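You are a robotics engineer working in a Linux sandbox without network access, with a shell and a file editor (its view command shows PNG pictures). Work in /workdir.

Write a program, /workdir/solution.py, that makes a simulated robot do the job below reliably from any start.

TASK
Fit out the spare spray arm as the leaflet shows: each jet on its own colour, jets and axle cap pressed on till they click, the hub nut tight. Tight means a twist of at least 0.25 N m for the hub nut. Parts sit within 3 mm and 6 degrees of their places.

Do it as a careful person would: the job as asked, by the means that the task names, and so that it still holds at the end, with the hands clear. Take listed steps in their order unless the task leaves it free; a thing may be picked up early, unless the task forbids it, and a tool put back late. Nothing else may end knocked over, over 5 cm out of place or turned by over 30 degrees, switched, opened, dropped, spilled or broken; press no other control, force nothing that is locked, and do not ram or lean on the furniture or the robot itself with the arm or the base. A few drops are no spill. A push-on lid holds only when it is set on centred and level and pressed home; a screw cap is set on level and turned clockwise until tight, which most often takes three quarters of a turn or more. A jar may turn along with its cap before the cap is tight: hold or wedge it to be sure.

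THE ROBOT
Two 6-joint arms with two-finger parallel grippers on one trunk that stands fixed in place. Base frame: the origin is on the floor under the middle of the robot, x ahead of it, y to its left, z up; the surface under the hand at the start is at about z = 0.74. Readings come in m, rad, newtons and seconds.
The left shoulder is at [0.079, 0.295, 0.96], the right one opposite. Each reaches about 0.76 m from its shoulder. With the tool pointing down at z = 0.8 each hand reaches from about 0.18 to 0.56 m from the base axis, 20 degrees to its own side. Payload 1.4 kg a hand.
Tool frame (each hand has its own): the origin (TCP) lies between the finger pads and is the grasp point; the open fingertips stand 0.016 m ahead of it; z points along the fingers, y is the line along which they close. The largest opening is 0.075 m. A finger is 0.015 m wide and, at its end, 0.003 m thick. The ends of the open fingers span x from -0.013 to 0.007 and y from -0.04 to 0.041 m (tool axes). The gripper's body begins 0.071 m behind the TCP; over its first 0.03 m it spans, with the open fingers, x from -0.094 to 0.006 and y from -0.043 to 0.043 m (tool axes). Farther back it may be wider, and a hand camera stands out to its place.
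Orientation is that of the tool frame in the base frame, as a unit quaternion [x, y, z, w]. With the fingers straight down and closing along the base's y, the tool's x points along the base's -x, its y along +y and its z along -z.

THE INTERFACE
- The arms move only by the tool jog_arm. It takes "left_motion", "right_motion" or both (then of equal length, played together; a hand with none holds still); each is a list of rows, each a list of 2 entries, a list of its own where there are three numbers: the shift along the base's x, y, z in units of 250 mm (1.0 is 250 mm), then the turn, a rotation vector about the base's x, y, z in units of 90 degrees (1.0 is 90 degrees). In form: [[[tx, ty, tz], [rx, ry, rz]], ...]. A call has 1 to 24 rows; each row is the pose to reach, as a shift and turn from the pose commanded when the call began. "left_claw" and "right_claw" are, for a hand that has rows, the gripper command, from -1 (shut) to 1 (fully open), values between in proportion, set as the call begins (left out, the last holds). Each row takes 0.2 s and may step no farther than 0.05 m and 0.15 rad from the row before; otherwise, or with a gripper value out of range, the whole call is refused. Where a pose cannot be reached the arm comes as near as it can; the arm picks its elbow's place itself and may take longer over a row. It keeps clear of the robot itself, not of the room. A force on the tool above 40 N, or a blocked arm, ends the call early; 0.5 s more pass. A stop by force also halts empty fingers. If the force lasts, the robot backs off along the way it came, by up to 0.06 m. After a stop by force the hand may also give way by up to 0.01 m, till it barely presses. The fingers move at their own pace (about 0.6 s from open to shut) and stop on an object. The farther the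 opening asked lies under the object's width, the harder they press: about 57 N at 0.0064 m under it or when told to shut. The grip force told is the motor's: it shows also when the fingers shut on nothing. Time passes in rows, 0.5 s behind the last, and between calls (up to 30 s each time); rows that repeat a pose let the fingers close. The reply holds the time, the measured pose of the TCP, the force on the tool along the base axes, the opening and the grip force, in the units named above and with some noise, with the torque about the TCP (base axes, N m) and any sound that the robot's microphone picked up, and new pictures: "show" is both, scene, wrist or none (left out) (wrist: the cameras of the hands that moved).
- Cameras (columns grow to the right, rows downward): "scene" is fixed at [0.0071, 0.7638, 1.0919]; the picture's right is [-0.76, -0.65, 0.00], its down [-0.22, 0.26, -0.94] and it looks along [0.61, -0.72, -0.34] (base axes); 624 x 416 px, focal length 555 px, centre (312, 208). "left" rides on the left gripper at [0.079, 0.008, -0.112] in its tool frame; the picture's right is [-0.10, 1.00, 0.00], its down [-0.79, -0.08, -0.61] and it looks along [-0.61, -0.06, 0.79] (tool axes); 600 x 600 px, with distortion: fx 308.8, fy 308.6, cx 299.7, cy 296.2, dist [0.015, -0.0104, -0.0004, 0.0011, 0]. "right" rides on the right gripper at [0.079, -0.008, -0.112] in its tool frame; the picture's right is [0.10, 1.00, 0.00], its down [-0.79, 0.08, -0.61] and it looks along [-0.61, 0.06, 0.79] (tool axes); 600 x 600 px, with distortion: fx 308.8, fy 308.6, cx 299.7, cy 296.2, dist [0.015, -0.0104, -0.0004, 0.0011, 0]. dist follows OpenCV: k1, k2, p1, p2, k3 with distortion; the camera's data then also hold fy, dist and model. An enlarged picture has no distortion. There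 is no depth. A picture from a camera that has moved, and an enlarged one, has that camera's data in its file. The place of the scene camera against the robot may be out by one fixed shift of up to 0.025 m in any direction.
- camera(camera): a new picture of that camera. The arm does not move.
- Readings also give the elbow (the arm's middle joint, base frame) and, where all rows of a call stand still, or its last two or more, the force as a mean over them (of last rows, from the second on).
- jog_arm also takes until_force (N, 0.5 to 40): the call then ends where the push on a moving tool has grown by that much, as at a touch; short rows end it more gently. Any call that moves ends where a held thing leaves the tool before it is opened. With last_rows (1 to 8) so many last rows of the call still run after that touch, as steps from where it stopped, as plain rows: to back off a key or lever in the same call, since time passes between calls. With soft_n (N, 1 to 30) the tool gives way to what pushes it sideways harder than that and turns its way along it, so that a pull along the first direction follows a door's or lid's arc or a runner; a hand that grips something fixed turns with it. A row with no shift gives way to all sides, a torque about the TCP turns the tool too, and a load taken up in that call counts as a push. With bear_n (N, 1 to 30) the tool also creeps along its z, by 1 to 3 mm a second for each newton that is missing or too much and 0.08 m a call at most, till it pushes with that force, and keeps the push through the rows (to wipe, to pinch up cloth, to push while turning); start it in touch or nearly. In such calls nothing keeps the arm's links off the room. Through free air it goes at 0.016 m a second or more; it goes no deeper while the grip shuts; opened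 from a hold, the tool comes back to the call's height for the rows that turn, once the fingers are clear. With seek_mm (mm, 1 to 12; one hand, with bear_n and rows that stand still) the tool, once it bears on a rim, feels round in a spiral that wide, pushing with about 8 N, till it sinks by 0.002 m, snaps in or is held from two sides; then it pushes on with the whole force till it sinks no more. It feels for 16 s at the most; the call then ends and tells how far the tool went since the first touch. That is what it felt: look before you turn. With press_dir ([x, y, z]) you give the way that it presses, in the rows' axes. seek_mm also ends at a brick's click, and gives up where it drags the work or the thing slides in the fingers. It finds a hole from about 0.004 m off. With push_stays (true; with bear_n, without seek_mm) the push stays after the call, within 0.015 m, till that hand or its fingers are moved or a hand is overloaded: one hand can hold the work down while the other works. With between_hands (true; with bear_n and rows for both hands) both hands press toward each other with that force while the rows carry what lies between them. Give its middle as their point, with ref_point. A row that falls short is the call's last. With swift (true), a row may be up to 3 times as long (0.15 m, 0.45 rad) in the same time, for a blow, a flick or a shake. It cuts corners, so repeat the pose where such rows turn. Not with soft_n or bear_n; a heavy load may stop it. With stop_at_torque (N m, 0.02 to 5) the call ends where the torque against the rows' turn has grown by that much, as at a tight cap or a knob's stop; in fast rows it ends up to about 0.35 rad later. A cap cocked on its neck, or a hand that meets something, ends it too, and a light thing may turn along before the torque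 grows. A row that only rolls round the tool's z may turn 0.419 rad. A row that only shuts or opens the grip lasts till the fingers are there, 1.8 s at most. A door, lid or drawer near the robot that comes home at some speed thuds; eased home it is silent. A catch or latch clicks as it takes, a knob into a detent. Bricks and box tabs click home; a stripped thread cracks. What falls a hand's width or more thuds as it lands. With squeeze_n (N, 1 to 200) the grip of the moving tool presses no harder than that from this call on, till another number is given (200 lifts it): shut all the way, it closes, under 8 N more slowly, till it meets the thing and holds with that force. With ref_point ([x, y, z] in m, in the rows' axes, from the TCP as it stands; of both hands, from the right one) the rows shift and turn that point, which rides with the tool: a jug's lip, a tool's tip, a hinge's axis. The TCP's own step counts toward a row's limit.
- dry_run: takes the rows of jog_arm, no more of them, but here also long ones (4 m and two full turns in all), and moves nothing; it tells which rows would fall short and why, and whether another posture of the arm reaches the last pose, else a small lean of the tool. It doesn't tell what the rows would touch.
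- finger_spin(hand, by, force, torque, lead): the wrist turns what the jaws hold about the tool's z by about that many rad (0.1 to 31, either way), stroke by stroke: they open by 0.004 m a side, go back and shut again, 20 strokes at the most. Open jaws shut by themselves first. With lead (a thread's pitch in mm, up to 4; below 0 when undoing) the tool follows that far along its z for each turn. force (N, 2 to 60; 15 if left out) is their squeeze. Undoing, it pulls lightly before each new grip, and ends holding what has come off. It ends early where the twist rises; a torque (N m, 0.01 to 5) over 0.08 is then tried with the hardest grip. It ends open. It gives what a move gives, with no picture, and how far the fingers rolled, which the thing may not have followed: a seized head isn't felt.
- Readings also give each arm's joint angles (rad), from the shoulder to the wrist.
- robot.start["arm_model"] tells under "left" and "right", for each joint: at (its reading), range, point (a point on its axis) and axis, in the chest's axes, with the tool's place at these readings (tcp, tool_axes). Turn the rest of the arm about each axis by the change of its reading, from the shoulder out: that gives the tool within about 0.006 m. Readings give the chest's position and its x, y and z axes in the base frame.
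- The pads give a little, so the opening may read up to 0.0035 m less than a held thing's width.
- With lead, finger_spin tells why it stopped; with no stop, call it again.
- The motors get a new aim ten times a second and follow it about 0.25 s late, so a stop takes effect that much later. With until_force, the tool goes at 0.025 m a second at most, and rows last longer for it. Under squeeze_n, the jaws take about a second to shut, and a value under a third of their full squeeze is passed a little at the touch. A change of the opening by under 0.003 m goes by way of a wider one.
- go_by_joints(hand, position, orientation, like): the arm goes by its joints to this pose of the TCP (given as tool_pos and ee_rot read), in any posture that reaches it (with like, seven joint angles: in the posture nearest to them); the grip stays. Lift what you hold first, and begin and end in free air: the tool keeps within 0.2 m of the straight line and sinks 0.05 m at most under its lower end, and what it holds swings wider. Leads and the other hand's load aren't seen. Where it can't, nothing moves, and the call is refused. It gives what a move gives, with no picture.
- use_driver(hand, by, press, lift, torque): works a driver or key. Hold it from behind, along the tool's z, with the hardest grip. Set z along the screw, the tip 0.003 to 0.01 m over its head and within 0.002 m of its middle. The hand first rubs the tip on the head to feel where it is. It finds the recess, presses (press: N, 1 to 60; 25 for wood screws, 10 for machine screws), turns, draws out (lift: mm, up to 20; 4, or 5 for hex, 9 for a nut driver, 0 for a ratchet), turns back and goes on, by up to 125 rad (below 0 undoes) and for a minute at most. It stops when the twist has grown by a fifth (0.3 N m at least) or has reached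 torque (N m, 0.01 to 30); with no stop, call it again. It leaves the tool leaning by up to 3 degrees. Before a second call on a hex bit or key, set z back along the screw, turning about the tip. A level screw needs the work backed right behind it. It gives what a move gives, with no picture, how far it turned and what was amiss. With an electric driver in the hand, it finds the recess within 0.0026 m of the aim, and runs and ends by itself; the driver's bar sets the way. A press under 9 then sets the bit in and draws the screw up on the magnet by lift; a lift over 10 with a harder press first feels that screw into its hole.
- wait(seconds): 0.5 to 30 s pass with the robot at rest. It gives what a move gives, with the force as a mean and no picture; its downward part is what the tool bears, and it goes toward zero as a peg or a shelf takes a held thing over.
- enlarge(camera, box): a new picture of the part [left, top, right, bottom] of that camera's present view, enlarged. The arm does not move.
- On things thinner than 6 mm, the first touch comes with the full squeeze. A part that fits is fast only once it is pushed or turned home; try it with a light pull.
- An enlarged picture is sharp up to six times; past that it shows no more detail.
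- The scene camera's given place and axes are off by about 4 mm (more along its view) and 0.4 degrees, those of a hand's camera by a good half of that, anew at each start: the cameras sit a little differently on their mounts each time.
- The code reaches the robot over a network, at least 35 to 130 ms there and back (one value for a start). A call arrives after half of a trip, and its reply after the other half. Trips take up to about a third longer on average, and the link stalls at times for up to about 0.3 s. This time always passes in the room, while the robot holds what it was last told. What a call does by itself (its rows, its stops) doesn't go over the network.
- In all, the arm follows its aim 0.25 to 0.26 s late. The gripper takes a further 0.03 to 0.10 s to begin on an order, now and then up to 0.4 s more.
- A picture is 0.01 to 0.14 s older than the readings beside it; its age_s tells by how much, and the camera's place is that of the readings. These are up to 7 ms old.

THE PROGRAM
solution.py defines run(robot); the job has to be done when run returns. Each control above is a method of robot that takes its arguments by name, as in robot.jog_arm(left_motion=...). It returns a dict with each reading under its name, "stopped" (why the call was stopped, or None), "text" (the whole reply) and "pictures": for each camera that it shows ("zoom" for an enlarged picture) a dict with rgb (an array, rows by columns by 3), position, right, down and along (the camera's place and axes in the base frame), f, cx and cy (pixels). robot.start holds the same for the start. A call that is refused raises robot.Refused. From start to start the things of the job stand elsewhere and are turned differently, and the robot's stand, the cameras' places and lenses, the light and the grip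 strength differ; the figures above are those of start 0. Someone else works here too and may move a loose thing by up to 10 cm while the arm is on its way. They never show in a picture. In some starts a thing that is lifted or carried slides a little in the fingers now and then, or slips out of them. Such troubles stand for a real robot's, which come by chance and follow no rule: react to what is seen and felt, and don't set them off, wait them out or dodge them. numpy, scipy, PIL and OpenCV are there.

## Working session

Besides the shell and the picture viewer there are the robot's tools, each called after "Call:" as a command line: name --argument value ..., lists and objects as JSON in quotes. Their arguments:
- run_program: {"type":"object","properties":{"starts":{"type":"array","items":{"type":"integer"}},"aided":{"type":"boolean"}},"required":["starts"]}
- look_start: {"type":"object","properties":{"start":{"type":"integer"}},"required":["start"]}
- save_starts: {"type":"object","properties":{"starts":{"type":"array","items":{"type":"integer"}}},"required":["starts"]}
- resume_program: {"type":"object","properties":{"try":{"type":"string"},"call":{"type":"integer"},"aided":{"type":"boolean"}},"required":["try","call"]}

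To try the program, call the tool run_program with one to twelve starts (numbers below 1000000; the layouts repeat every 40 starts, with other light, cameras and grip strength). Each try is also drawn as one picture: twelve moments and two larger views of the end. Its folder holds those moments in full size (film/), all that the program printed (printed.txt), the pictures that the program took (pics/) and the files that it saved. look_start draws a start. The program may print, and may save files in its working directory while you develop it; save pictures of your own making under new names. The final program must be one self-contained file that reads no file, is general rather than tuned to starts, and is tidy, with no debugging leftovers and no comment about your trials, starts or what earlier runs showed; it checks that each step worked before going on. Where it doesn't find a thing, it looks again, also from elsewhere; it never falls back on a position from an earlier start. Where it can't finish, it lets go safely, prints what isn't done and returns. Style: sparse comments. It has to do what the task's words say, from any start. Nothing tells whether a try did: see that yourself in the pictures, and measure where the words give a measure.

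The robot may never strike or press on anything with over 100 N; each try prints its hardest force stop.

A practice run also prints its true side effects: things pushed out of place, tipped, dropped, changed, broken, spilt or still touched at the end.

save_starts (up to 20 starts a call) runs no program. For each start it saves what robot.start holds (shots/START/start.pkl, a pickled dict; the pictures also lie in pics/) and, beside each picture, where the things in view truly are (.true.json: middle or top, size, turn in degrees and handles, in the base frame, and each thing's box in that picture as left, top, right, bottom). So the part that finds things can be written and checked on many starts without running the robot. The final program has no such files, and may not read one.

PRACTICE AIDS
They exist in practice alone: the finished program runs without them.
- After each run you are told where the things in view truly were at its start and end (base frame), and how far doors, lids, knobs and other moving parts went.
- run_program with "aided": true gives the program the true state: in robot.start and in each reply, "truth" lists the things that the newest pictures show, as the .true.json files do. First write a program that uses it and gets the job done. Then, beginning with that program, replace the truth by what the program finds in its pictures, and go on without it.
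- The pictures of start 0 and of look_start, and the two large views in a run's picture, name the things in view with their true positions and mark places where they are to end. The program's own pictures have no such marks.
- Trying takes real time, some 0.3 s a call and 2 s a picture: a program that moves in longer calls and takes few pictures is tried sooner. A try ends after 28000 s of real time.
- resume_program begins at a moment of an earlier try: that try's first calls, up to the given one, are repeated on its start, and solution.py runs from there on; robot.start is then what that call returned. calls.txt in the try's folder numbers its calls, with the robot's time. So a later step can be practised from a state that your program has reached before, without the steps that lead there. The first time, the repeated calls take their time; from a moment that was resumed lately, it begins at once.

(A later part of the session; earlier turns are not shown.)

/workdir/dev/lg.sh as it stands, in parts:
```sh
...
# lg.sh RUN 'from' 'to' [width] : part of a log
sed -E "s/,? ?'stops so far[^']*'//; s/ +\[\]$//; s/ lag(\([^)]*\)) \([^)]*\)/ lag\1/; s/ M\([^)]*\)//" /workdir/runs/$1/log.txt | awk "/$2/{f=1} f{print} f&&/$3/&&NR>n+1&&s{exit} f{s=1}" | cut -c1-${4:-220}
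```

```bash
cd /workdir; sed -n 186,208p runs/029_start105/log.txt | sed -E "s/,? ?'stops so far[^']*'//" | cut -c1-260; echo; sed -n 150,166p runs/024_start65/log.txt | sed -E "s/,? ?'stops so far[^']*'//" | cut -c1-260; sed -n 262,278p src/f_job.py
```

```text
 sight_arm v55 = [(482.2,-153.4,740.6) R(0.1,-0.1,1.5)] 
  part_on_post v56 yellow jet (475.2,-38.6,758.8) 0.008 = fit(474.9,-38.5,759.0)(0.00,-0.00,1.00) s0.93 n114 q0.93 
 height_on R seat[yellow jet 115] [(482.2,-153.4,740.6) R(0.1,-0.1,1.5)] = 0.018 h18.2 TRUE(-0.0,-0.9,18.0) tilt0 yaw63 arm(485.0,-156.0)1
>fill seat[blue jet 72] t272 c171
 plan_pick blue jet(746.1,120.4,740.1) w0.81 seat[blue jet 72] = [L (y-45 l60 s1.5 r33) 0.908] 
	 r 280.1 n29 (280.7,-519.9,959.6) (-45.4,-0.2) lag(1.5,-0.6,-0.5) (0.1,0.2,-0.4) F(1.3,-1.7,-1.6) M(-0.01,-0.02,-0.06) gap(24.7)   
	 l 290.6 n46 (734.1,124.6,822.0) (-63.1,58.3) lag(-0.2,-0.7,2.8) (-0.3,0.2,-0.3) F(1.8,-0.4,1.9) M(0.04,0.10,-0.01) gap(48.5)   
	 l 294.0 n12 (733.0,121.5,793.7) (-63.1,58.0) lag(-0.7,-0.4,1.6) (-0.2,0.5,-0.2) F(-8.7,1.8,3.3) M(-0.05,0.10,-0.02) gap(28.6)   
 resting_part v58 blue jet (745.5,117.0,748.1) [0.740] = fit(745.8,116.5,738.6)(0.00,0.00,1.00) s0.99 n124 q0.99 
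 plan_pick blue jet(745.8,116.5,738.6) w1.00 seat[blue jet 72] [L (y-45 l60 s1.5 r33)] = [L (y-45 l60 s1.5 r33) 0.908] 
 >pick L blue jet(745.8,116.5,738.6) w1.00 (y-45 l60 s1.5 r33) t294 c178
	 l 297.2 n8 (735.7,120.6,763.8) (-63.0,58.1) lag(-0.9,-0.1,1.0) (-0.1,0.2,0.2) F(8.3,-0.8,-2.2) M(-0.01,0.10,0.03) gap(24.7)   
	 l 297.9 n1 (736.8,120.5,762.1) (-63.0,58.2) lag(-0.4,-0.3,2.3) (-0.1,0.1,0.2) F(-11.2,2.6,2.9) M(0.02,0.06,0.00) gap(24.7)   
	 l 298.7 n1 (737.1,121.1,758.9) (-63.0,58.2) lag(-0.0,0.1,2.1) (-0.1,0.1,0.2) F(-8.5,1.6,3.3) M(0.05,0.07,0.01) gap(24.7)   
	 l 299.5 n1 (737.3,120.9,758.7) (-62.9,58.4) lag(0.5,0.1,3.1) (-0.2,-0.0,0.2) F(-7.8,1.3,4.1) M(0.02,0.12,0.02) gap(24.7)   
	 l 300.3 n1 (737.7,120.1,759.1) (-63.0,58.6) lag(1.3,-0.6,4.4) (-0.2,-0.4,0.0) F(12.4,-1.4,-2.3) M(0.06,0.18,0.04) gap(24.7)   
	 l 301.0 n1 (738.0,119.8,759.5) (-62.9,59.3) lag(2.3,-1.3,6.1) (-0.4,-1.1,-0.1) F(11.9,-1.4,-1.7) M(0.01,0.16,0.03) gap(24.5)   
	 l 301.8 n1 (737.8,120.3,758.8) (-62.6,59.6) lag(3.0,-1.4,7.1) (-0.6,-1.2,-0.0) F(7.6,-0.6,1.3) M(0.04,0.12,0.00) gap(24.5)   
	 l 302.6 n1 (737.6,120.8,758.8) (-62.5,60.0) lag(3.6,-1.2,8.1) (-0.7,-1.7,-0.1) F(7.6,-2.0,0.4) M(0.00,0.10,0.07) gap(24.5)   
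	 l 303.4 n1 (737.4,120.8,758.3) (-62.5,60.0) lag(3.9,-1.2,8.7) (-0.7,-1.7,-0.1) F(7.0,-0.5,1.8) M(0.02,0.13,0.04) gap(24.5)   
	 l 304.3 n1 (735.5,121.0,756.7) (-63.2,59.4) lag(2.0,-1.0,7.0) (-0.4,-1.3,-0.5) F(-0.4,0.6,2.5) M(0.00,-0.11,-0.02) gap(0.0)   
SETBACK in pick L blue jet(745.8,116.5,738.6) w1.00 (y-45 l60 s1.5 r33) : the blue jet is not in the fingers t304
 >free_hands  t304 c188

	 l 201.6 n45 (733.2,122.1,819.8) (-54.7,54.5) lag(-0.9,-1.2,0.5) (-0.0,0.6,-0.1) F(-12.5,2.6,1.3) M(-0.02,0.15,-0.05) gap(48.5)   
	 l 204.6 n10 (734.2,120.0,793.9) (-54.2,54.9) lag(-0.0,-2.1,1.2) (-0.5,0.4,0.1) F(2.1,-0.4,1.7) M(-0.02,0.11,-0.05) gap(28.6)   
 resting_part v37 blue jet (746.3,119.2,747.7) [0.740] = fit(746.6,119.2,739.5)(-0.00,-0.00,1.00) s0.98 n123 q0.99 
 plan_pick blue jet(746.6,119.2,739.5) w1.00 seat[blue jet 72] [L (y-35 l56 s1.5 r33)] = [L (y-35 l56 s1.5 r33) 0.908] 
 >pick L blue jet(746.6,119.2,739.5) w1.00 (y-35 l56 s1.5 r33) t205 c132
	 l 207.8 n7 (736.4,120.1,765.7) (-54.4,54.9) lag(-0.9,-1.2,1.4) (-0.2,0.2,0.0) F(5.2,-1.4,0.0) M(-0.01,0.16,0.02) gap(24.6)   
	 l 208.6 n1 (737.9,120.8,762.4) (-54.3,55.1) lag(-0.0,-1.3,1.1) (-0.2,-0.0,0.1) F(-8.0,2.1,2.0) M(-0.02,0.04,0.01) gap(24.6)   
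	 l 209.3 n1 (737.4,121.6,760.3) (-54.3,55.0) lag(-0.2,-0.8,2.0) (-0.2,0.1,0.1) F(-2.2,0.1,2.1) M(0.02,0.04,0.02) gap(24.6)   
	 l 210.1 n1 (738.0,120.9,759.4) (-54.3,55.1) lag(0.5,-1.3,2.2) (-0.2,-0.0,0.1) F(-11.8,1.3,4.7) M(0.01,0.10,0.06) gap(24.6)   
	 l 211.1 n1 (740.1,120.8,761.3) (-54.0,55.9) lag(2.6,-1.4,4.1) (-0.3,-0.9,0.1) F(-13.6,3.1,3.1) M(0.03,-0.07,0.05) gap(13.0)   
	 l 212.2 n3 (738.4,121.2,774.9) (-54.4,55.0) lag(0.9,-0.9,-2.2) (-0.0,-0.1,0.0) F(10.8,-2.6,-2.4) M(-0.03,-0.02,0.02) gap(13.0)   
 >set_down L R 0.908 t212 c138
	 l 221.7 n41 (403.9,2.0,773.7) (-31.0,51.8) lag(-1.6,-0.2,0.4) (0.3,0.1,-0.4) F(-0.5,-0.5,2.7) M(0.06,0.09,-0.09) gap(13.0)   
	 l 222.4 n1 (404.3,2.6,769.6) (-30.9,51.6) lag(-2.2,0.3,-0.7) (0.4,0.2,-0.3) F(-1.8,1.3,2.3) M(0.03,0.08,-0.01) gap(13.0)   
	 l 223.2 n1 (405.9,2.2,767.6) (-30.9,51.9) lag(-1.4,0.2,0.3) (0.2,-0.0,-0.3) F(-3.5,2.7,6.0) M(0.10,0.13,-0.03) gap(13.0)   
	 l 223.9 n1 (407.5,0.6,767.0) (-30.8,52.5) lag(0.5,-1.5,2.7) (-0.1,-0.6,-0.2) F(-6.1,5.9,8.5) M(0.09,0.15,-0.04) gap(13.0)   
	 l 224.7 n1 (408.2,0.2,766.8) (-30.8,53.1) lag(2.4,-2.9,5.4) (-0.5,-1.0,-0.2) F(-4.2,3.0,10.9) M(0.13,0.18,0.00) gap(13.0)   
                yield cost + 12, stance, stance.lean

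    def pick(self, hand, part, stance):
        """From above the part: down, shut and up."""
        pose = part.grip_pose(stance)
        flat = part.shape.bite < 0 and part.grip_spot()[2] < self.bench.floor(part.pos) + 4 * MM
        slack = min(hand.leeway(*raised(pose, 0.02))[0], 0.012)
        over = hand.nearest_in_reach(*raised(pose, hand.pose()[0][2] - pose[0][2]), slack, 0.002)
        opening = openings(part.shape)[1] if stance.roll else self.pick_opening(part)
        hand.go(over, raised(pose, 0.02), raised(pose, 0.005), step=0.008, opening=opening)
        if not hand.lower(np.zeros(3), pose[0] - UP * 0.005 * flat, 0.003):
            hand.ease_off()
            if hand.pose()[0][2] > pose[0][2] + 0.004:
                raise Setback(f"the fingers came down on something beside the {part.kind}")
        pos, rot = hand.pose()
        hand.grip(0)
        axis, width = part.axis @ rot, np.ptp(part.hull() @ rot[:, 1])
```

```bash
cd /workdir; sed -n 1,200p dev/dbg.py | cut -c1-220
```

```text
# ================= dev only
import pickle, time, traceback
np.set_printoptions(precision=2, suppress=True, linewidth=200)
LOGF = open('log.txt', 'w'); VIEWS = []; FITS = []; DEPTH = [0]; STATE = dict(clock=0, calls=0, truth=[])
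def log(*a): print(' '.join(' '.join(str(x) for x in a).split(' ')), file=LOGF, flush=True)
def mm(v): return '(' + ','.join('%.1f' % x for x in np.ravel(v) * 1e3) + ')'
def nn(v, f='%.1f'): return '(' + ','.join(f % x for x in np.ravel(v)) + ')'
def show(x):
    if isinstance(x, Hand): return x.name[0].upper()
    if isinstance(x, View): return 'v%d' % x.id
    if isinstance(x, Seat): return 'seat[%s %d]' % (x.kind, x.xy[1] * 1e3)
    if isinstance(x, Part): return '%s%s%s w%.2f' % (x.kind, mm(x.pos), '' if x.axis is UP else nn(x.axis, '%.2f'), x.weight)
    if isinstance(x, Fit): return 'fit%s%s s%.2f n%d q%.2f' % (mm(x.pos), nn(x.rot[:, 2], '%.2f'), x.support, x.agrees.sum(), getattr(x, 'quality', 0))
    if isinstance(x, Room): return ''
    if isinstance(x, Stance): return '(y%d l%d s%.1f r%d)' % (round(x.yaw / DEG), round(x.lean / DEG), x.slide * 1e3, round(x.roll / DEG))
    if isinstance(x, np.ndarray): return mm(x) if x.ndim == 1 else 'R' + nn(turn_of(x) / DEG)
    if isinstance(x, (float, np.floating)): return '%.3f' % x
    if isinstance(x, (list, tuple)): return '[' + ' '.join(show(y) for y in x) + ']'
    return str(x)
def trace(owner, name, enter=False, after=None):
    f = owner[name] if isinstance(owner, dict) else getattr(owner, name); k = 0 if isinstance(owner, dict) else 1
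    def g(*a, **o):
        head = ' '.join(show(x) for x in a[k:])
        if enter: log('%s>%s %s t%.0f c%d' % (' ' * DEPTH[0], name, head, STATE['clock'], STATE['calls']))
        DEPTH[0] += 1
        try: r = f(*a, **o)
        except Setback as e:
            if not hasattr(e, 'told'): e.told = 1; log('SETBACK in', name, head, ':', e, 't%.0f' % STATE['clock'])
            raise
        finally: DEPTH[0] -= 1
        if not enter or after: log('%s%s %s = %s %s' % (' ' * DEPTH[0], name, head, show(r), after(r, *a) if after else ''))
        return r
    owner.__setitem__(name, g) if isinstance(owner, dict) else setattr(owner, name, g)
_vo = Hand.view_of
def view_of(self, picture):
    v = _vo(self, picture); v.id = len(VIEWS)
    VIEWS.append(dict(pic={**picture, 'rgb': None}, call=STATE['calls'], tool=v.tool, mount=v.mount, gap=v.gap, hand=self.name, reading=self.reading, clock=STATE['clock'], truth=STATE['truth'], arm=self.calibration.arm_p
    return v
Hand.view_of = view_of
_bi = Bench.__init__
def bi(self, c): _bi(self, c); STATE['seats'] = self.seats
Bench.__init__ = bi
_pl = Hand.play
def play(self, poses, opening=None, **o):
    r = _pl(self, poses, opening, **o); p, rot = self.pose()
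    extra = [l for l in self.reply['text'].split('\n') if not l.startswith(('clock', 'left_', 'right_', 'chest')) and 'joints allow' not in l and 'stops so far' not in l]
    log('!' if r or extra else '\t', self.name[0], self.reply['clock'], 'n%d' % len(poses), mm(p), nn(np.array(yaw_and_lean(rot)) / DEG), 'lag' + mm(self.reading[0] - poses[-1][0]), nn(turn_of(self.reading[1] @ poses[-1]
    return r
Hand.play = play
class Spy:
    def __init__(s, r): s.r, s.start, s.Refused = r, r.start, r.Refused
    def __getattr__(s, n):
        def f(**k):
            if STATE['calls'] > 1400: raise RuntimeError('too long')
            r = getattr(s.r, n)(**k); STATE['calls'] += 1; STATE['clock'] = r.get('clock', STATE['clock']); STATE['truth'] = r.get('truth') or STATE['truth']; return r
        return f
def true_at(seat):
    T = STATE['truth']; a = [t for t in T if t['name'] == 'spare spray arm']
    if not a: return ''
    R = about_z((a[0]['yaw'] + 90) * DEG); out = []
    for t in T:
        if seat.kind.split()[0] in t['name'] and 'yaw' in t:
            d = (np.array(t['centre']) - a[0]['centre']) @ R - np.r_[seat.xy, 0]; d[2] = t['centre'][2] - TABLE - seat.shape.height / 2
            if norm(d[:2]) < .02: out.append('TRUE%s tilt%d yaw%d' % (mm(d), t['tilt'], t['yaw']))
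    return ' '.join(out) + ' arm%s%d' % (mm(a[0]['centre'][:2]), a[0]['yaw'] + 90)
def keep(tag):
    def f(r, view, kind, *a):
        if r: FITS.append((tag, view.id, kind, r.pos, r.rot, r.quality, a))
        else: FITS.append((tag, view.id, kind, None, None, 0, a))
        return ''
    return f
for n in 'fill tighten set_down press_again free_hands pick'.split(): trace(Job, n, True)
trace(Job, 'survey', True, lambda r, j: show(j.bench.parts) + show([t[0] for t in j.bench.trays]) + show([h.camera_shift for h in j.hands]))
for n in 'plan_pick sight_arm plan_strokes arm_still_as_in'.split(): trace(Job, n)
trace(Job, 'measure_load', after=lambda r, j, h: show(h.load))
trace(Job, 'height_on', after=lambda r, j, h, s, a: ('h%.1f ' % (r * 1e3) if r else '') + true_at(s))
trace(Job, 'stroke')
trace(Job, 'push_home', after=lambda r, j, h, s, b: true_at(s))
trace(Job, 'foot_height', after=lambda r, j, h, b: mm(h.at(h.load.pos) - b))
for n in 'resting_part held_part part_on_post'.split(): trace(globals(), n, after=keep(n))
_run = run
def run(robot):
    t = time.process_time()
    try: _run(Spy(robot))
    except Exception: log('CRASH', traceback.format_exc())
    log('DONE', sum(s.done for s in STATE['seats'])); print('done', sum(s.done for s in STATE['seats']))
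    log('END cpu %.0f clock %.0f' % (time.process_time() - t, STATE['clock']))
    pickle.dump(VIEWS, open('views.pkl', 'wb')); pickle.dump(FITS, open('fits.pkl', 'wb'))
```

```bash
cd /workdir; for r in 53 93; do echo "== $r"; grep -E "^>fill|^>survey|^ ?>survey" runs/029_start$r/log.txt | tr '\n' ' ' | sed 's/>fill seat//g'; echo; grep -E "^survey" runs/029_start$r/log.txt | cut -c1-1100; done
```

```text
== 53
>survey  t0 c0 [red jet 195] t80 c39 [blue jet 155] t137 c70 [yellow jet 115] t170 c100 [blue jet 72] t211 c134 [yellow jet -60] t246 c166 [blue jet -97] t282 c198 [red jet -197] t316 c227  >survey  t1592 c645 [seal 0] t1714 c717 [bush 0] t1759 c757 [nut 0] t1801 c793 [washer -150] t2049 c954 [disc -150] t2084 c991 [cap -150] t2119 c1025 
survey  = None [washer(483.3,-286.5,752.4) w0.97 seal(416.8,309.9,750.7) w0.95 red jet(599.6,161.2,740.9) w0.95 yellow jet(352.3,-176.6,740.8) w0.94 disc(391.7,-214.4,741.1) w0.93 nut(291.9,148.8,739.3) w0.92 blue jet(644.8,-259.8,740.6) w0.89 blue jet(623.8,333.8,740.2) w0.88 yellow jet(636.0,401.3,741.2) w0.79 bush(416.1,460.3,740.9) w0.77 cap(281.9,-216.4,738.8) w0.97 red jet(580.7,231.1,739.8) w0.63 blue jet(284.7,493.5,740.6) w0.45 nut(467.8,192.4,755.4) w0.43 nut(669.1,150.0,739.4) w0.25 nut(466.3,-172.0,755.5) w0.20 nut(221.3,-99.2,740.2) w0.18 nut(204.7,-137.6,740.3) w0.16 cap(447.9,-203.6,755.6) w0.23 cap(172.2,-119.5,739.6) w0.21 cap(417.8,522.9,740.1) w0.21 cap(422.0,274.2,741.1) w0.19 nut(224.7,55.9,740.1) w0.13 cap(231.6,161.4,740.4) w0.16][(450.6,346.2,740.0) (439.9,-327.2,740.0)][(-2.3,-1.1,-0.0) (-0.5,-0.2,0.4)]
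== 93
>survey  t0 c0 [red jet 195] t79 c39 [blue jet 155] t133 c70 [yellow jet 115] t168 c101 [blue jet 72] t205 c132 [yellow jet -60] t238 c162 [blue jet -97] t274 c195 [red jet -197] t307 c226  >survey  t1718 c741 [seal 0] t1794 c782 [bush 0] t1848 c820 [nut 0] t1889 c857 [washer -150] t2112 c999 [disc -150] t2148 c1039 [cap -150] t2185 c1077 
survey  = None [red jet(600.8,160.7,740.8) w0.97 nut(292.7,148.2,739.3) w0.95 washer(484.0,-286.4,752.3) w0.95 seal(416.1,309.8,750.4) w0.95 disc(392.3,-214.5,740.9) w0.95 yellow jet(353.2,-177.3,740.1) w0.94 blue jet(646.5,-260.0,740.1) w0.91 blue jet(625.6,334.9,740.3) w0.89 yellow jet(638.1,402.7,741.0) w0.83 bush(416.9,461.1,740.8) w0.82 cap(282.5,-216.7,739.2) w0.97 red jet(576.7,227.2,740.1) w0.58 blue jet(285.8,494.5,740.0) w0.47 nut(670.0,167.5,740.3) w0.26 cap(418.7,524.1,740.0) w0.28 seal(474.4,209.6,740.7) w0.17 seal(459.5,-195.0,756.1) w0.16 cap(233.6,176.1,740.5) w0.21 nut(680.5,120.6,739.8) w0.12 cap(232.9,-78.8,739.6) w0.16 cap(501.9,253.6,740.0) w0.15 cap(423.9,276.9,741.4) w0.13 cap(232.6,-133.1,739.8) w0.13][(451.8,346.7,740.0) (441.7,-327.2,740.0)][(-1.4,-0.6,1.5) (1.0,0.9,0.7)]
```

```bash
cd /workdir; for r in 53 93; do echo "== $r"; grep -v -P "^\t" runs/029_start$r/log.txt | grep -v sight_arm | grep "red jet" | sed -n 3,40p | cut -c1-190; done
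```

```text
== 53
 plan_pick red jet(599.6,161.2,740.9) w0.95 seat[red jet 195] = [L (y-14 l20 s0.0 r0) None] 
 resting_part v19 red jet (576.0,229.7,740.0) [0.740] = fit(578.8,234.9,754.2)(-0.50,-0.72,-0.49) s1.00 n117 q0.92 
 resting_part v20 red jet (599.4,162.6,748.9) [0.740] = fit(599.3,162.6,739.7)(-0.00,-0.00,1.00) s0.98 n131 q0.99 
 plan_pick red jet(599.3,162.6,739.7) w1.00 seat[red jet 195] [L (y-14 l20 s0.0 r0)] = [L (y-14 l20 s0.0 r0) None] 
 >pick L red jet(599.3,162.6,739.7) w1.00 (y-14 l20 s0.0 r0) t111 c45
  held_part v21 red jet (475.2,204.2,781.2) (1.0,2.1,1000.0) = fit(474.9,204.4,781.5)(0.01,-0.00,1.00) s1.00 n82 q1.00 
 measure_load L = None red jet(4.1,0.0,20.1)(-0.35,-0.00,-0.94) w1.00
 push_home L seat[red jet 195] (474.5,205.0,739.9) = True TRUE(1.0,-0.0,18.0) tilt0 yaw-78 arm(479.0,14.0)0
  part_on_post v25 red jet (475.1,203.8,758.3) 0.008 = fit(475.0,204.0,758.4)(-0.01,-0.00,1.00) s0.97 n114 q0.97 
 height_on L seat[red jet 195] [(472.3,8.8,740.4) R(-0.0,-0.0,-0.8)] = 0.018 h18.1 TRUE(1.0,-0.0,18.0) tilt0 yaw-78 arm(479.0,14.0)0
>fill seat[red jet -197] t316 c227
 plan_pick red jet(574.8,229.2,739.8) w0.68 seat[red jet -197] = [L (y-11 l15 s0.0 r0) 0.262] 
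 resting_part v61 red jet (575.9,228.7,740.0) [0.740] = fit(578.5,234.6,753.4)(-0.50,-0.72,-0.48) s0.96 n141 q0.89 
 resting_part v62 red jet (574.5,228.8,747.8) [0.740] = fit(579.3,235.1,752.1)(-0.49,-0.71,-0.50) s0.97 n139 q0.90 
 plan_pick red jet(579.3,235.1,752.1)(-0.49,-0.71,-0.50) w1.00 seat[red jet -197] [L (y-11 l15 s0.0 r0)] = [L (y56 l15 s0.0 r0) 0.262] 
 resting_part v63 red jet (575.4,229.4,748.1) [0.740] = fit(579.8,236.4,752.8)(-0.45,-0.68,-0.57) s0.86 n104 q0.82 
 plan_pick red jet(579.8,236.4,752.8)(-0.45,-0.68,-0.57) w1.00 seat[red jet -197] [L (y56 l15 s0.0 r0)] = [L (y56 l15 s0.0 r0) 0.262] 
 >pick L red jet(579.8,236.4,752.8)(-0.45,-0.68,-0.57) w1.00 (y56 l15 s0.0 r0) t340 c236
 plan_pick red jet(357.3,63.9,753.7)(-0.52,-0.64,-0.57) w1.00 seat[red jet -197] = [R (y51 l5 s0.0 r0) 0.087] 
 resting_part v65 red jet (353.1,58.3,749.2) [0.740] = fit(356.4,62.0,753.0)(-0.56,-0.67,-0.49) s1.00 n93 q0.92 
 plan_pick red jet(356.4,62.0,753.0)(-0.56,-0.67,-0.49) w1.00 seat[red jet -197] [R (y51 l5 s0.0 r0)] = [R (y50 l51 s0.0 r0) -0.611] 
 resting_part v66 red jet (351.9,56.7,749.1) [0.740] = fit(358.0,63.8,742.2)(0.00,0.00,1.00) s0.62 n78 q0.73 
 plan_pick red jet(358.0,63.8,742.2) w1.00 seat[red jet -197] [R (y50 l51 s0.0 r0)] = [R (y31 l5 s0.0 r0) None] 
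 resting_part v67 red jet (358.0,63.8,750.2) [0.740] = fit(356.7,62.0,753.7)(-0.55,-0.66,-0.51) s1.00 n117 q0.92 
 plan_pick red jet(356.7,62.0,753.7)(-0.55,-0.66,-0.51) w1.00 seat[red jet -197] [R (y31 l5 s0.0 r0)] = [R (y50 l53 s0.0 r0) -0.611] 
 plan_pick red jet(356.7,62.0,753.7)(-0.55,-0.66,-0.51) w1.00 seat[red jet -197] = [R (y50 l53 s0.0 r0) -0.611] 
 resting_part v68 red jet (353.2,55.8,740.0) [0.740] = fit(358.1,63.4,740.7)(-0.00,0.00,1.00) s0.54 n69 q0.68 
 resting_part v68 red jet (367.2,73.8,740.0) [0.740] = fit(360.1,66.0,739.5)(0.00,0.00,1.00) s0.54 n68 q0.67 
 resting_part v69 red jet (358.1,63.4,749.6) [0.740] = fit(357.4,62.5,742.3)(-0.00,0.00,1.00) s0.59 n74 q0.71 
 plan_pick red jet(357.4,62.5,742.3) w1.00 seat[red jet -197] [R (y50 l53 s0.0 r0)] = [R (y31 l5 s0.0 r0) None] 
 resting_part v70 red jet (357.4,62.5,750.3) [0.740] = fit(356.7,61.8,753.5)(-0.55,-0.66,-0.51) s1.00 n117 q0.92 
 plan_pick red jet(356.7,61.8,753.5)(-0.55,-0.66,-0.51) w1.00 seat[red jet -197] [R (y31 l5 s0.0 r0)] = [R (y50 l53 s0.0 r0) -0.611] 
 resting_part v71 red jet (352.3,56.5,749.4) [0.740] = fit(359.3,64.5,742.2)(0.00,0.00,1.00) s0.62 n78 q0.73 
 plan_pick red jet(359.3,64.5,742.2) w1.00 seat[red jet -197] [R (y50 l53 s0.0 r0)] = [R (y31 l5 s0.0 r0) None] 
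 plan_pick red jet(359.3,64.5,742.2) w1.00 seat[red jet -197] = [R (y31 l5 s0.0 r0) None] 
 resting_part v72 red jet (351.3,56.9,740.0) [0.740] = fit(356.7,62.0,752.5)(-0.54,-0.69,-0.49) s0.82 n107 q0.79 
 resting_part v73 red jet (352.3,56.5,750.2) [0.740] = fit(356.3,63.0,753.9)(-0.56,-0.67,-0.49) s1.00 n93 q0.92 
 plan_pick red jet(356.3,63.0,753.9)(-0.56,-0.67,-0.49) w1.00 seat[red jet -197] [R (y31 l5 s0.0 r0)] = [R (y50 l51 s0.0 r0) -0.611] 
== 93
 plan_pick red jet(600.8,160.7,740.8) w0.97 seat[red jet 195] = [L (y-14 l20 s0.0 r0) None] 
 resting_part v19 red jet (577.2,228.6,740.0) [0.740] = fit(580.4,235.2,754.3)(-0.49,-0.71,-0.50) s1.00 n117 q0.92 
 resting_part v20 red jet (601.0,162.7,748.8) [0.740] = fit(601.1,163.9,740.4)(-0.00,-0.00,1.00) s1.00 n133 q1.00 
 plan_pick red jet(601.1,163.9,740.4) w1.00 seat[red jet 195] [L (y-14 l20 s0.0 r0)] = [L (y-14 l20 s0.0 r0) None] 
 >pick L red jet(601.1,163.9,740.4) w1.00 (y-14 l20 s0.0 r0) t109 c45
  held_part v21 red jet (474.3,203.3,777.7) (5.2,0.6,1000.0) = fit(474.4,203.5,778.0)(0.01,0.00,1.00) s0.99 n76 q0.99 
 measure_load L = None red jet(2.7,0.2,19.3)(-0.34,0.00,-0.94) w1.00
 push_home L seat[red jet 195] (475.5,204.8,739.9) = True TRUE(0.0,-0.0,18.0) tilt0 yaw-78 arm(480.0,14.0)0
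  part_on_post v25 red jet (476.0,204.6,758.3) 0.008 = fit(475.9,204.8,758.4)(-0.01,-0.00,1.00) s0.97 n114 q0.97 
 height_on L seat[red jet 195] [(473.5,9.6,740.2) R(0.0,-0.1,-0.7)] = 0.018 h18.0 TRUE(0.0,-0.0,18.0) tilt0 yaw-78 arm(480.0,14.0)0
>fill seat[red jet -197] t307 c226
 plan_pick red jet(576.4,229.5,740.1) w0.68 seat[red jet -197] = [L (y-11 l15 s0.0 r0) 0.262] 
 resting_part v61 red jet (576.6,228.8,740.0) [0.740] = fit(579.5,234.5,753.2)(-0.50,-0.72,-0.48) s0.91 n134 q0.86 
 resting_part v62 red jet (575.5,228.7,748.1) [0.740] = fit(579.9,234.6,751.7)(-0.49,-0.71,-0.50) s0.96 n137 q0.89 
 plan_pick red jet(579.9,234.6,751.7)(-0.49,-0.71,-0.50) w1.00 seat[red jet -197] [L (y-11 l15 s0.0 r0)] = [L (y56 l15 s0.0 r0) 0.262] 
 resting_part v63 red jet (576.0,228.9,747.6) [0.740] = fit(579.7,235.6,752.6)(-0.45,-0.68,-0.58) s0.88 n106 q0.83 
 plan_pick red jet(579.7,235.6,752.6)(-0.45,-0.68,-0.58) w1.00 seat[red jet -197] [L (y56 l15 s0.0 r0)] = [L (y56 l15 s0.0 r0) 0.262] 
 >pick L red jet(579.7,235.6,752.6)(-0.45,-0.68,-0.58) w1.00 (y56 l15 s0.0 r0) t331 c235
 plan_pick red jet(348.4,53.2,753.2)(-0.54,-0.61,-0.58) w1.00 seat[red jet -197] = [R (y49 l5 s0.0 r0) 0.087] 
 resting_part v64 red jet (345.0,48.9,740.0) [0.740] = fit(349.4,55.0,752.2)(-0.58,-0.64,-0.51) s0.98 n113 q0.91 
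 resting_part v65 red jet (344.8,49.9,748.6) [0.740] = fit(348.6,54.4,753.3)(-0.60,-0.64,-0.49) s1.00 n93 q0.92 
 plan_pick red jet(348.6,54.4,753.3)(-0.60,-0.64,-0.49) w1.00 seat[red jet -197] [R (y49 l5 s0.0 r0)] = [R (y47 l51 s0.0 r0) -0.611] 
 resting_part v66 red jet (343.8,49.3,749.4) [0.740] = fit(356.6,53.6,747.5)(-0.79,0.61,0.09) s0.70 n85 q0.64 
 plan_pick red jet(356.6,53.6,747.5)(-0.79,0.61,0.09) w1.00 seat[red jet -197] [R (y47 l51 s0.0 r0)] = [R (y142 l-15 s0.0 r0) 0.908] 
 resting_part v67 red jet (350.3,58.5,748.2) [0.740] = fit(348.9,55.0,755.0)(-0.59,-0.63,-0.51) s0.99 n143 q0.90 
 plan_pick red jet(348.9,55.0,755.0)(-0.59,-0.63,-0.51) w1.00 seat[red jet -197] [R (y142 l-15 s0.0 r0)] = [R (y47 l53 s0.0 r0) -0.611] 
 plan_pick red jet(348.9,55.0,755.0)(-0.59,-0.63,-0.51) w1.00 seat[red jet -197] = [R (y47 l53 s0.0 r0) -0.611] 
 resting_part v68 red jet (344.7,49.6,740.0) [0.740] = fit(347.6,65.0,747.9)(0.72,-0.69,-0.00) s0.79 n96 q0.78 
 resting_part v68 red jet (360.7,67.6,740.0) [0.740] = fit(359.0,54.8,748.2)(-0.80,0.60,-0.00) s0.71 n66 q0.72 
 resting_part v69 red jet (353.3,59.5,750.9) [0.740] = fit(358.4,53.8,748.2)(-0.77,0.62,0.10) s0.60 n73 q0.64 
 plan_pick red jet(358.4,53.8,748.2)(-0.77,0.62,0.10) w1.00 seat[red jet -197] [R (y47 l53 s0.0 r0)] = [R (y141 l-15 s0.0 r0) 0.908] 
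 resting_part v70 red jet (352.3,58.8,749.0) [0.740] = fit(348.8,54.4,754.8)(-0.59,-0.63,-0.51) s0.99 n139 q0.91 
 plan_pick red jet(348.8,54.4,754.8)(-0.59,-0.63,-0.51) w1.00 seat[red jet -197] [R (y141 l-15 s0.0 r0)] = [R (y47 l53 s0.0 r0) -0.611] 
 resting_part v71 red jet (344.1,49.3,750.7) [0.740] = fit(351.2,58.1,742.3)(-0.00,0.00,1.00) s0.46 n57 q0.61 
 plan_pick red jet(351.2,58.1,742.3) w1.00 seat[red jet -197] [R (y47 l53 s0.0 r0)] = [R (y31 l5 s0.0 r0) None] 
 plan_pick red jet(351.2,58.1,742.3) w1.00 seat[red jet -197] = [R (y31 l5 s0.0 r0) None] 
 resting_part v72 red jet (345.4,48.5,740.0) [0.740] = fit(351.0,53.5,752.2)(-0.63,-0.61,-0.48) s0.88 n103 q0.84 
 resting_part v73 red jet (346.0,48.7,750.3) [0.740] = fit(350.6,54.1,753.9)(-0.60,-0.63,-0.49) s1.00 n121 q0.92 
```

```bash
cd /workdir/dev; export OMP_NUM_THREADS=1; cat t5.py; cat rf.py | head -40; python3 vw.py 4 300 029_start53:65,66,67,69 029_start93:66,67,69,71; sed -n 95,218p ../src/c_vision.py
```

```text
# t5.py run:ids : all hypotheses of resting_part
from t1 import *
import lib
ims=[];labels=[]
_bo=best_of
def spy(fits,least):
    if least>0.5: spy.f=fits
    return _bo(fits,least)
resting_part.__globals__['best_of']=spy
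for a in sys.argv[1:]:
    run,ids=a.split(':'); F=pickle.load(open(f'/workdir/runs/{run}/fits.pkl','rb'))
    for i in map(int,ids.split(',')):
        tag,_,kind,pos,rot,q,a=[f for f in F if f[1]==i][0]; v=view(run,i); spy.f=[]; f=resting_part(v,kind,*a)
        fs=sorted(spy.f or [f],key=lambda f:-f.quality)
        print(run,i,kind,[t['tilt'] for t in v.d['truth'] if t['name']==NAME[kind]],' | '.join('t%d q%.2f s%.2f c%.2f d%.2f z%.1f'%(np.arccos(np.clip(f.rot[2,2],-1,1))/DEG,f.quality,f.support,f.colour,f.distinct,(SHAPES[kind].hull(f.pos,f.rot[:,2])[:,2].min()-a[1][-1])*1e3) for f in fs[:4]))
        g=[f for f in fs if f.rot[2,2]<-.99] or fs
        ims.append(draw(v,g[:1])); labels.append('%s:%d'%(run,i))
sheet(ims[:6],3,size=400,labels=labels)
# rf.py COLS SIZE run:ids  refit close views with present code and draw
from t1 import *
ims=[];labels=[]
for a in sys.argv[3:]:
    run,ids=a.split(':'); F=pickle.load(open(f'/workdir/runs/{run}/fits.pkl','rb'))
    for i in map(int,ids.split(',')):
        tag,_,kind,pos,rot,q,a=[f for f in F if f[1]==i][0]; v=view(run,i); f=globals()[tag](v,kind,*a)
        print(run,i,tag,kind,'expected',mm(a[0]),'was',pos is not None and mm(pos),'now',f and (mm(f.pos),f.rot[:,2],np.array([f.quality,f.support,f.colour,f.distinct])))
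        ims.append(draw(v,[f] if f else [])); labels.append('%s:%d'%(run,i))
sheet(ims,int(sys.argv[1]),size=int(sys.argv[2]),labels=labels)
        inside = ((pixels > 2) & (pixels < self.size - 3)).all(-1)
        at = np.clip(np.round(pixels), 0, self.size - 1).astype(int)
        return inside & (self.hidden[at[..., 1], at[..., 0]] == 0)

    def sample(self, pixels):
        at = np.clip(pixels, -9, 9999).astype(np.float32).reshape(-1, *pixels.shape[-2:])
        got = cv2.remap(self.rgb, at, None, cv2.INTER_LINEAR, borderMode=cv2.BORDER_REPLICATE)
        return got.reshape(*pixels.shape[:-1], 3)

    def edge_normals(self, points, tangents):
        pixels = self.project(points)
        along = unit(self.project(points + 1e-4 * tangents) - pixels)
        return pixels, np.c_[-along[:, 1], along[:, 0]]

    def contrast(self, inner, outer, tints):
        """Edge strength, about 1 for a faint edge; where a tint is given, the drop of that tint outward."""
        plain = norm(inner - outer, axis=-1) / (0.25 * np.sqrt((inner + outer).sum(-1) + 120))
        if tints is None:
            return plain
        return np.where(tints.any(1)[:, None], ((inner - outer) * tints[:, None]).sum(-1) / 10, plain)

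    def try_shifts(self, points, tangents, tints, doubt, skin=None, kind=None):
        """Shifts across the view, and how well edges and a coloured skin lie on the picture with each."""
        pixels, normals = self.edge_normals(points, tangents)
        scale = np.median(self.scale(points))
        reach = max(3, doubt * scale)
        step = max(1.0, reach / 12)
        shifts = grid(*[np.arange(-int(reach / step), int(reach / step) + 1) * step] * 2)
        at = pixels[:, None] + shifts
        side = normals[:, None] * step
        strength = self.contrast(self.sample(at - side), self.sample(at + side), tints)
        scores = (np.sqrt(strength.clip(0, 12)) * self.shows(at)).mean(0)
        if kind:
            at = self.project(skin)[:, None] + shifts
            scores *= 0.2 + (likeness(self.sample(at), kind) * self.shows(at)).mean(0)
        return shifts @ self.rot[:, :2].T / scale, scores * (1 - 0.08 * (norm(shifts, axis=1) / reach) ** 2)

    def edge_offsets(self, pixels, normals, tints, reach):
        """How far along each normal the best edge lies, and its strength."""
        steps = np.arange(-reach - 2.5, reach + 2.51, 0.5)
        strip = gaussian_filter1d(self.sample(pixels[:, None] + steps[:, None] * normals[:, None]), 1, axis=1)
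        strength = self.contrast(strip[:, 3:-5], strip[:, 5:-3], tints)
        steps = steps[4:-4]
        mid, before, after = strength[:, 1:-1], strength[:, :-2], strength[:, 2:]
        peaks = np.where((mid > before) & (mid >= after), mid, 0)
        pick = np.arange(len(pixels)), (peaks / (1 + (steps[1:-1] / reach) ** 2)).argmax(1)
        bend = np.minimum(before[pick] - 2 * mid[pick] + after[pick], -1e-6)
        return steps[1:-1][pick[1]] + np.clip(0.25 * (before[pick] - after[pick]) / bend, -1, 1), peaks[pick]


class Fit:
    """A rigid model laid on the edges of a view; spread is the doubt in its turn and position along axes."""

    def __init__(self, view, model, pos, rot, spread, reaches, start=None, blur=0.35, axes=np.eye(3)):
        axes = np.kron(np.eye(2), axes)
        prior = axes / np.square(spread) @ axes.T
        self.pos, self.rot = start or (pos, rot)
        for reach in reaches:
            points, tangents, tints = model((view.pos - self.pos) @ self.rot)
            self.points = points @ self.rot.T + self.pos
            pixels, normals = view.edge_normals(self.points, tangents @ self.rot.T)
            offsets, strength = view.edge_offsets(pixels, normals, tints, reach)
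            self.shown = view.shows(pixels)
            trust = np.clip(strength - 0.5, 0, 1) * self.shown
            slope = np.stack([((view.project(self.points + e) - pixels) * normals).sum(1)
                              for e in np.eye(3) * 1e-5], 1) * 1e5
            jacobian = np.c_[np.cross(self.points - self.pos, slope), slope]
            away = np.r_[turn_of(self.rot @ rot.T), self.pos - pos]
            width, misfit = max(blur, reach / 4), offsets
            for _ in range(5):
                weights = trust / (1 + (misfit / width) ** 2) / (3 * width) ** 2
                self.covariance = np.linalg.inv(jacobian.T * weights @ jacobian + prior)
                step = self.covariance @ (jacobian.T @ (weights * offsets) - prior @ away)
                misfit = offsets - jacobian @ step
            self.pos, self.rot = self.pos + step[3:], turn(step[:3]) @ self.rot
        self.agrees = (trust > 0.3) & (np.abs(misfit) < 2.2 * width)
        self.support = self.agrees.sum() / max(self.shown.sum(), 1)


def fit_part(view, kind, pos, axis, doubt, spread, post=0.0, axes=np.eye(3)):
    """Looks for a part within doubt of pos; quality tells how well outline and colour agree."""
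    shape, rot, scale = SHAPES[kind], swing(UP, axis), view.scale(pos)
    eye = (view.pos - pos) @ rot
    points, tangents, skin = (p @ rot.T for p in (*shape.edges(eye, post), shape.skin(eye)))
    deep = min(doubt, 3 * spread[5])
    depths = np.linspace(-deep, deep, 1 + 2 * int(deep * scale * shape.radius / view.depth(pos) / 2))
    trials = []
    for at in pos + unit(pos - view.pos) * (depths - depths.mean())[:, None]:
        shifts, scores = view.try_shifts(points + at, tangents, None, doubt, skin + at, kind)
        scores *= (np.abs((at + shifts - pos) @ axes) / spread[3:] < 4).all(1)
        trials.append((scores.max(), at + shifts[scores.argmax()]))
    start = max(trials, key=lambda t: t[0])[1]
    fine = max(1.5, (0.45 * MM + shape.rough) * scale)
    fit = Fit(view, lambda eye: (*shape.edges(eye, post), None), pos, rot, spread,
              (fine + 0.7 * MM * scale, fine + 0.3 * MM * scale, fine, fine), (start, rot),
              max(0.45, shape.rough * scale), axes)
    fit.colour, fit.distinct = looks(view, kind, fit.pos, fit.rot)
    over_own_colour = shape is JET and pos[2] > TABLE + DECK - 3 * MM
    fit.quality = fit.colour * (fit.support if over_own_colour else (0.3 + 0.7 * fit.support) * fit.distinct)
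    return fit


def looks(view, kind, pos, rot):
    """How far a part's place has its colour, and how far it differs from what lies around it, from 0 to 1."""
    shape = SHAPES[kind]
    skin = view.project(shape.skin((view.pos - pos) @ rot) @ rot.T + pos)
    hull, ways = view.project(shape.hull(pos, rot[:, 2])), circle(1, 0, 32)[0][:, :2]
    outline, step = hull[(hull @ ways.T).argmax(0)], ways * (1.2 + 1.2 * MM * view.scale(pos))
    shown = view.shows(outline + step) & view.shows(outline - step)
    if shown.sum() < 8 or not view.shows(skin).any():
        return 0.0, 0.0
    inner, outer = view.sample(outline - step)[shown], view.sample(outline + step)[shown]
    differs = 1 - likeness(outer, kind)
    if kind in ("seal", "bush", "nut", "cap"):
        differs = ramp(norm(np.log((inner + 8) / (outer + 8)), axis=1), 0.08, 0.25)
    colour = likeness(view.sample(skin)[view.shows(skin)], kind).mean()
    enough = 0.4 if view.scale(pos) > 3500 else 0.6
    return ramp(colour, 0.05, enough) * min(1, 0.5 + shown.mean()), ramp(differs.mean(), 0.3, 0.9)


def best_of(fits, least):
    best = max(fits, key=lambda fit: fit.quality)
    return best if best.quality > least else None
```

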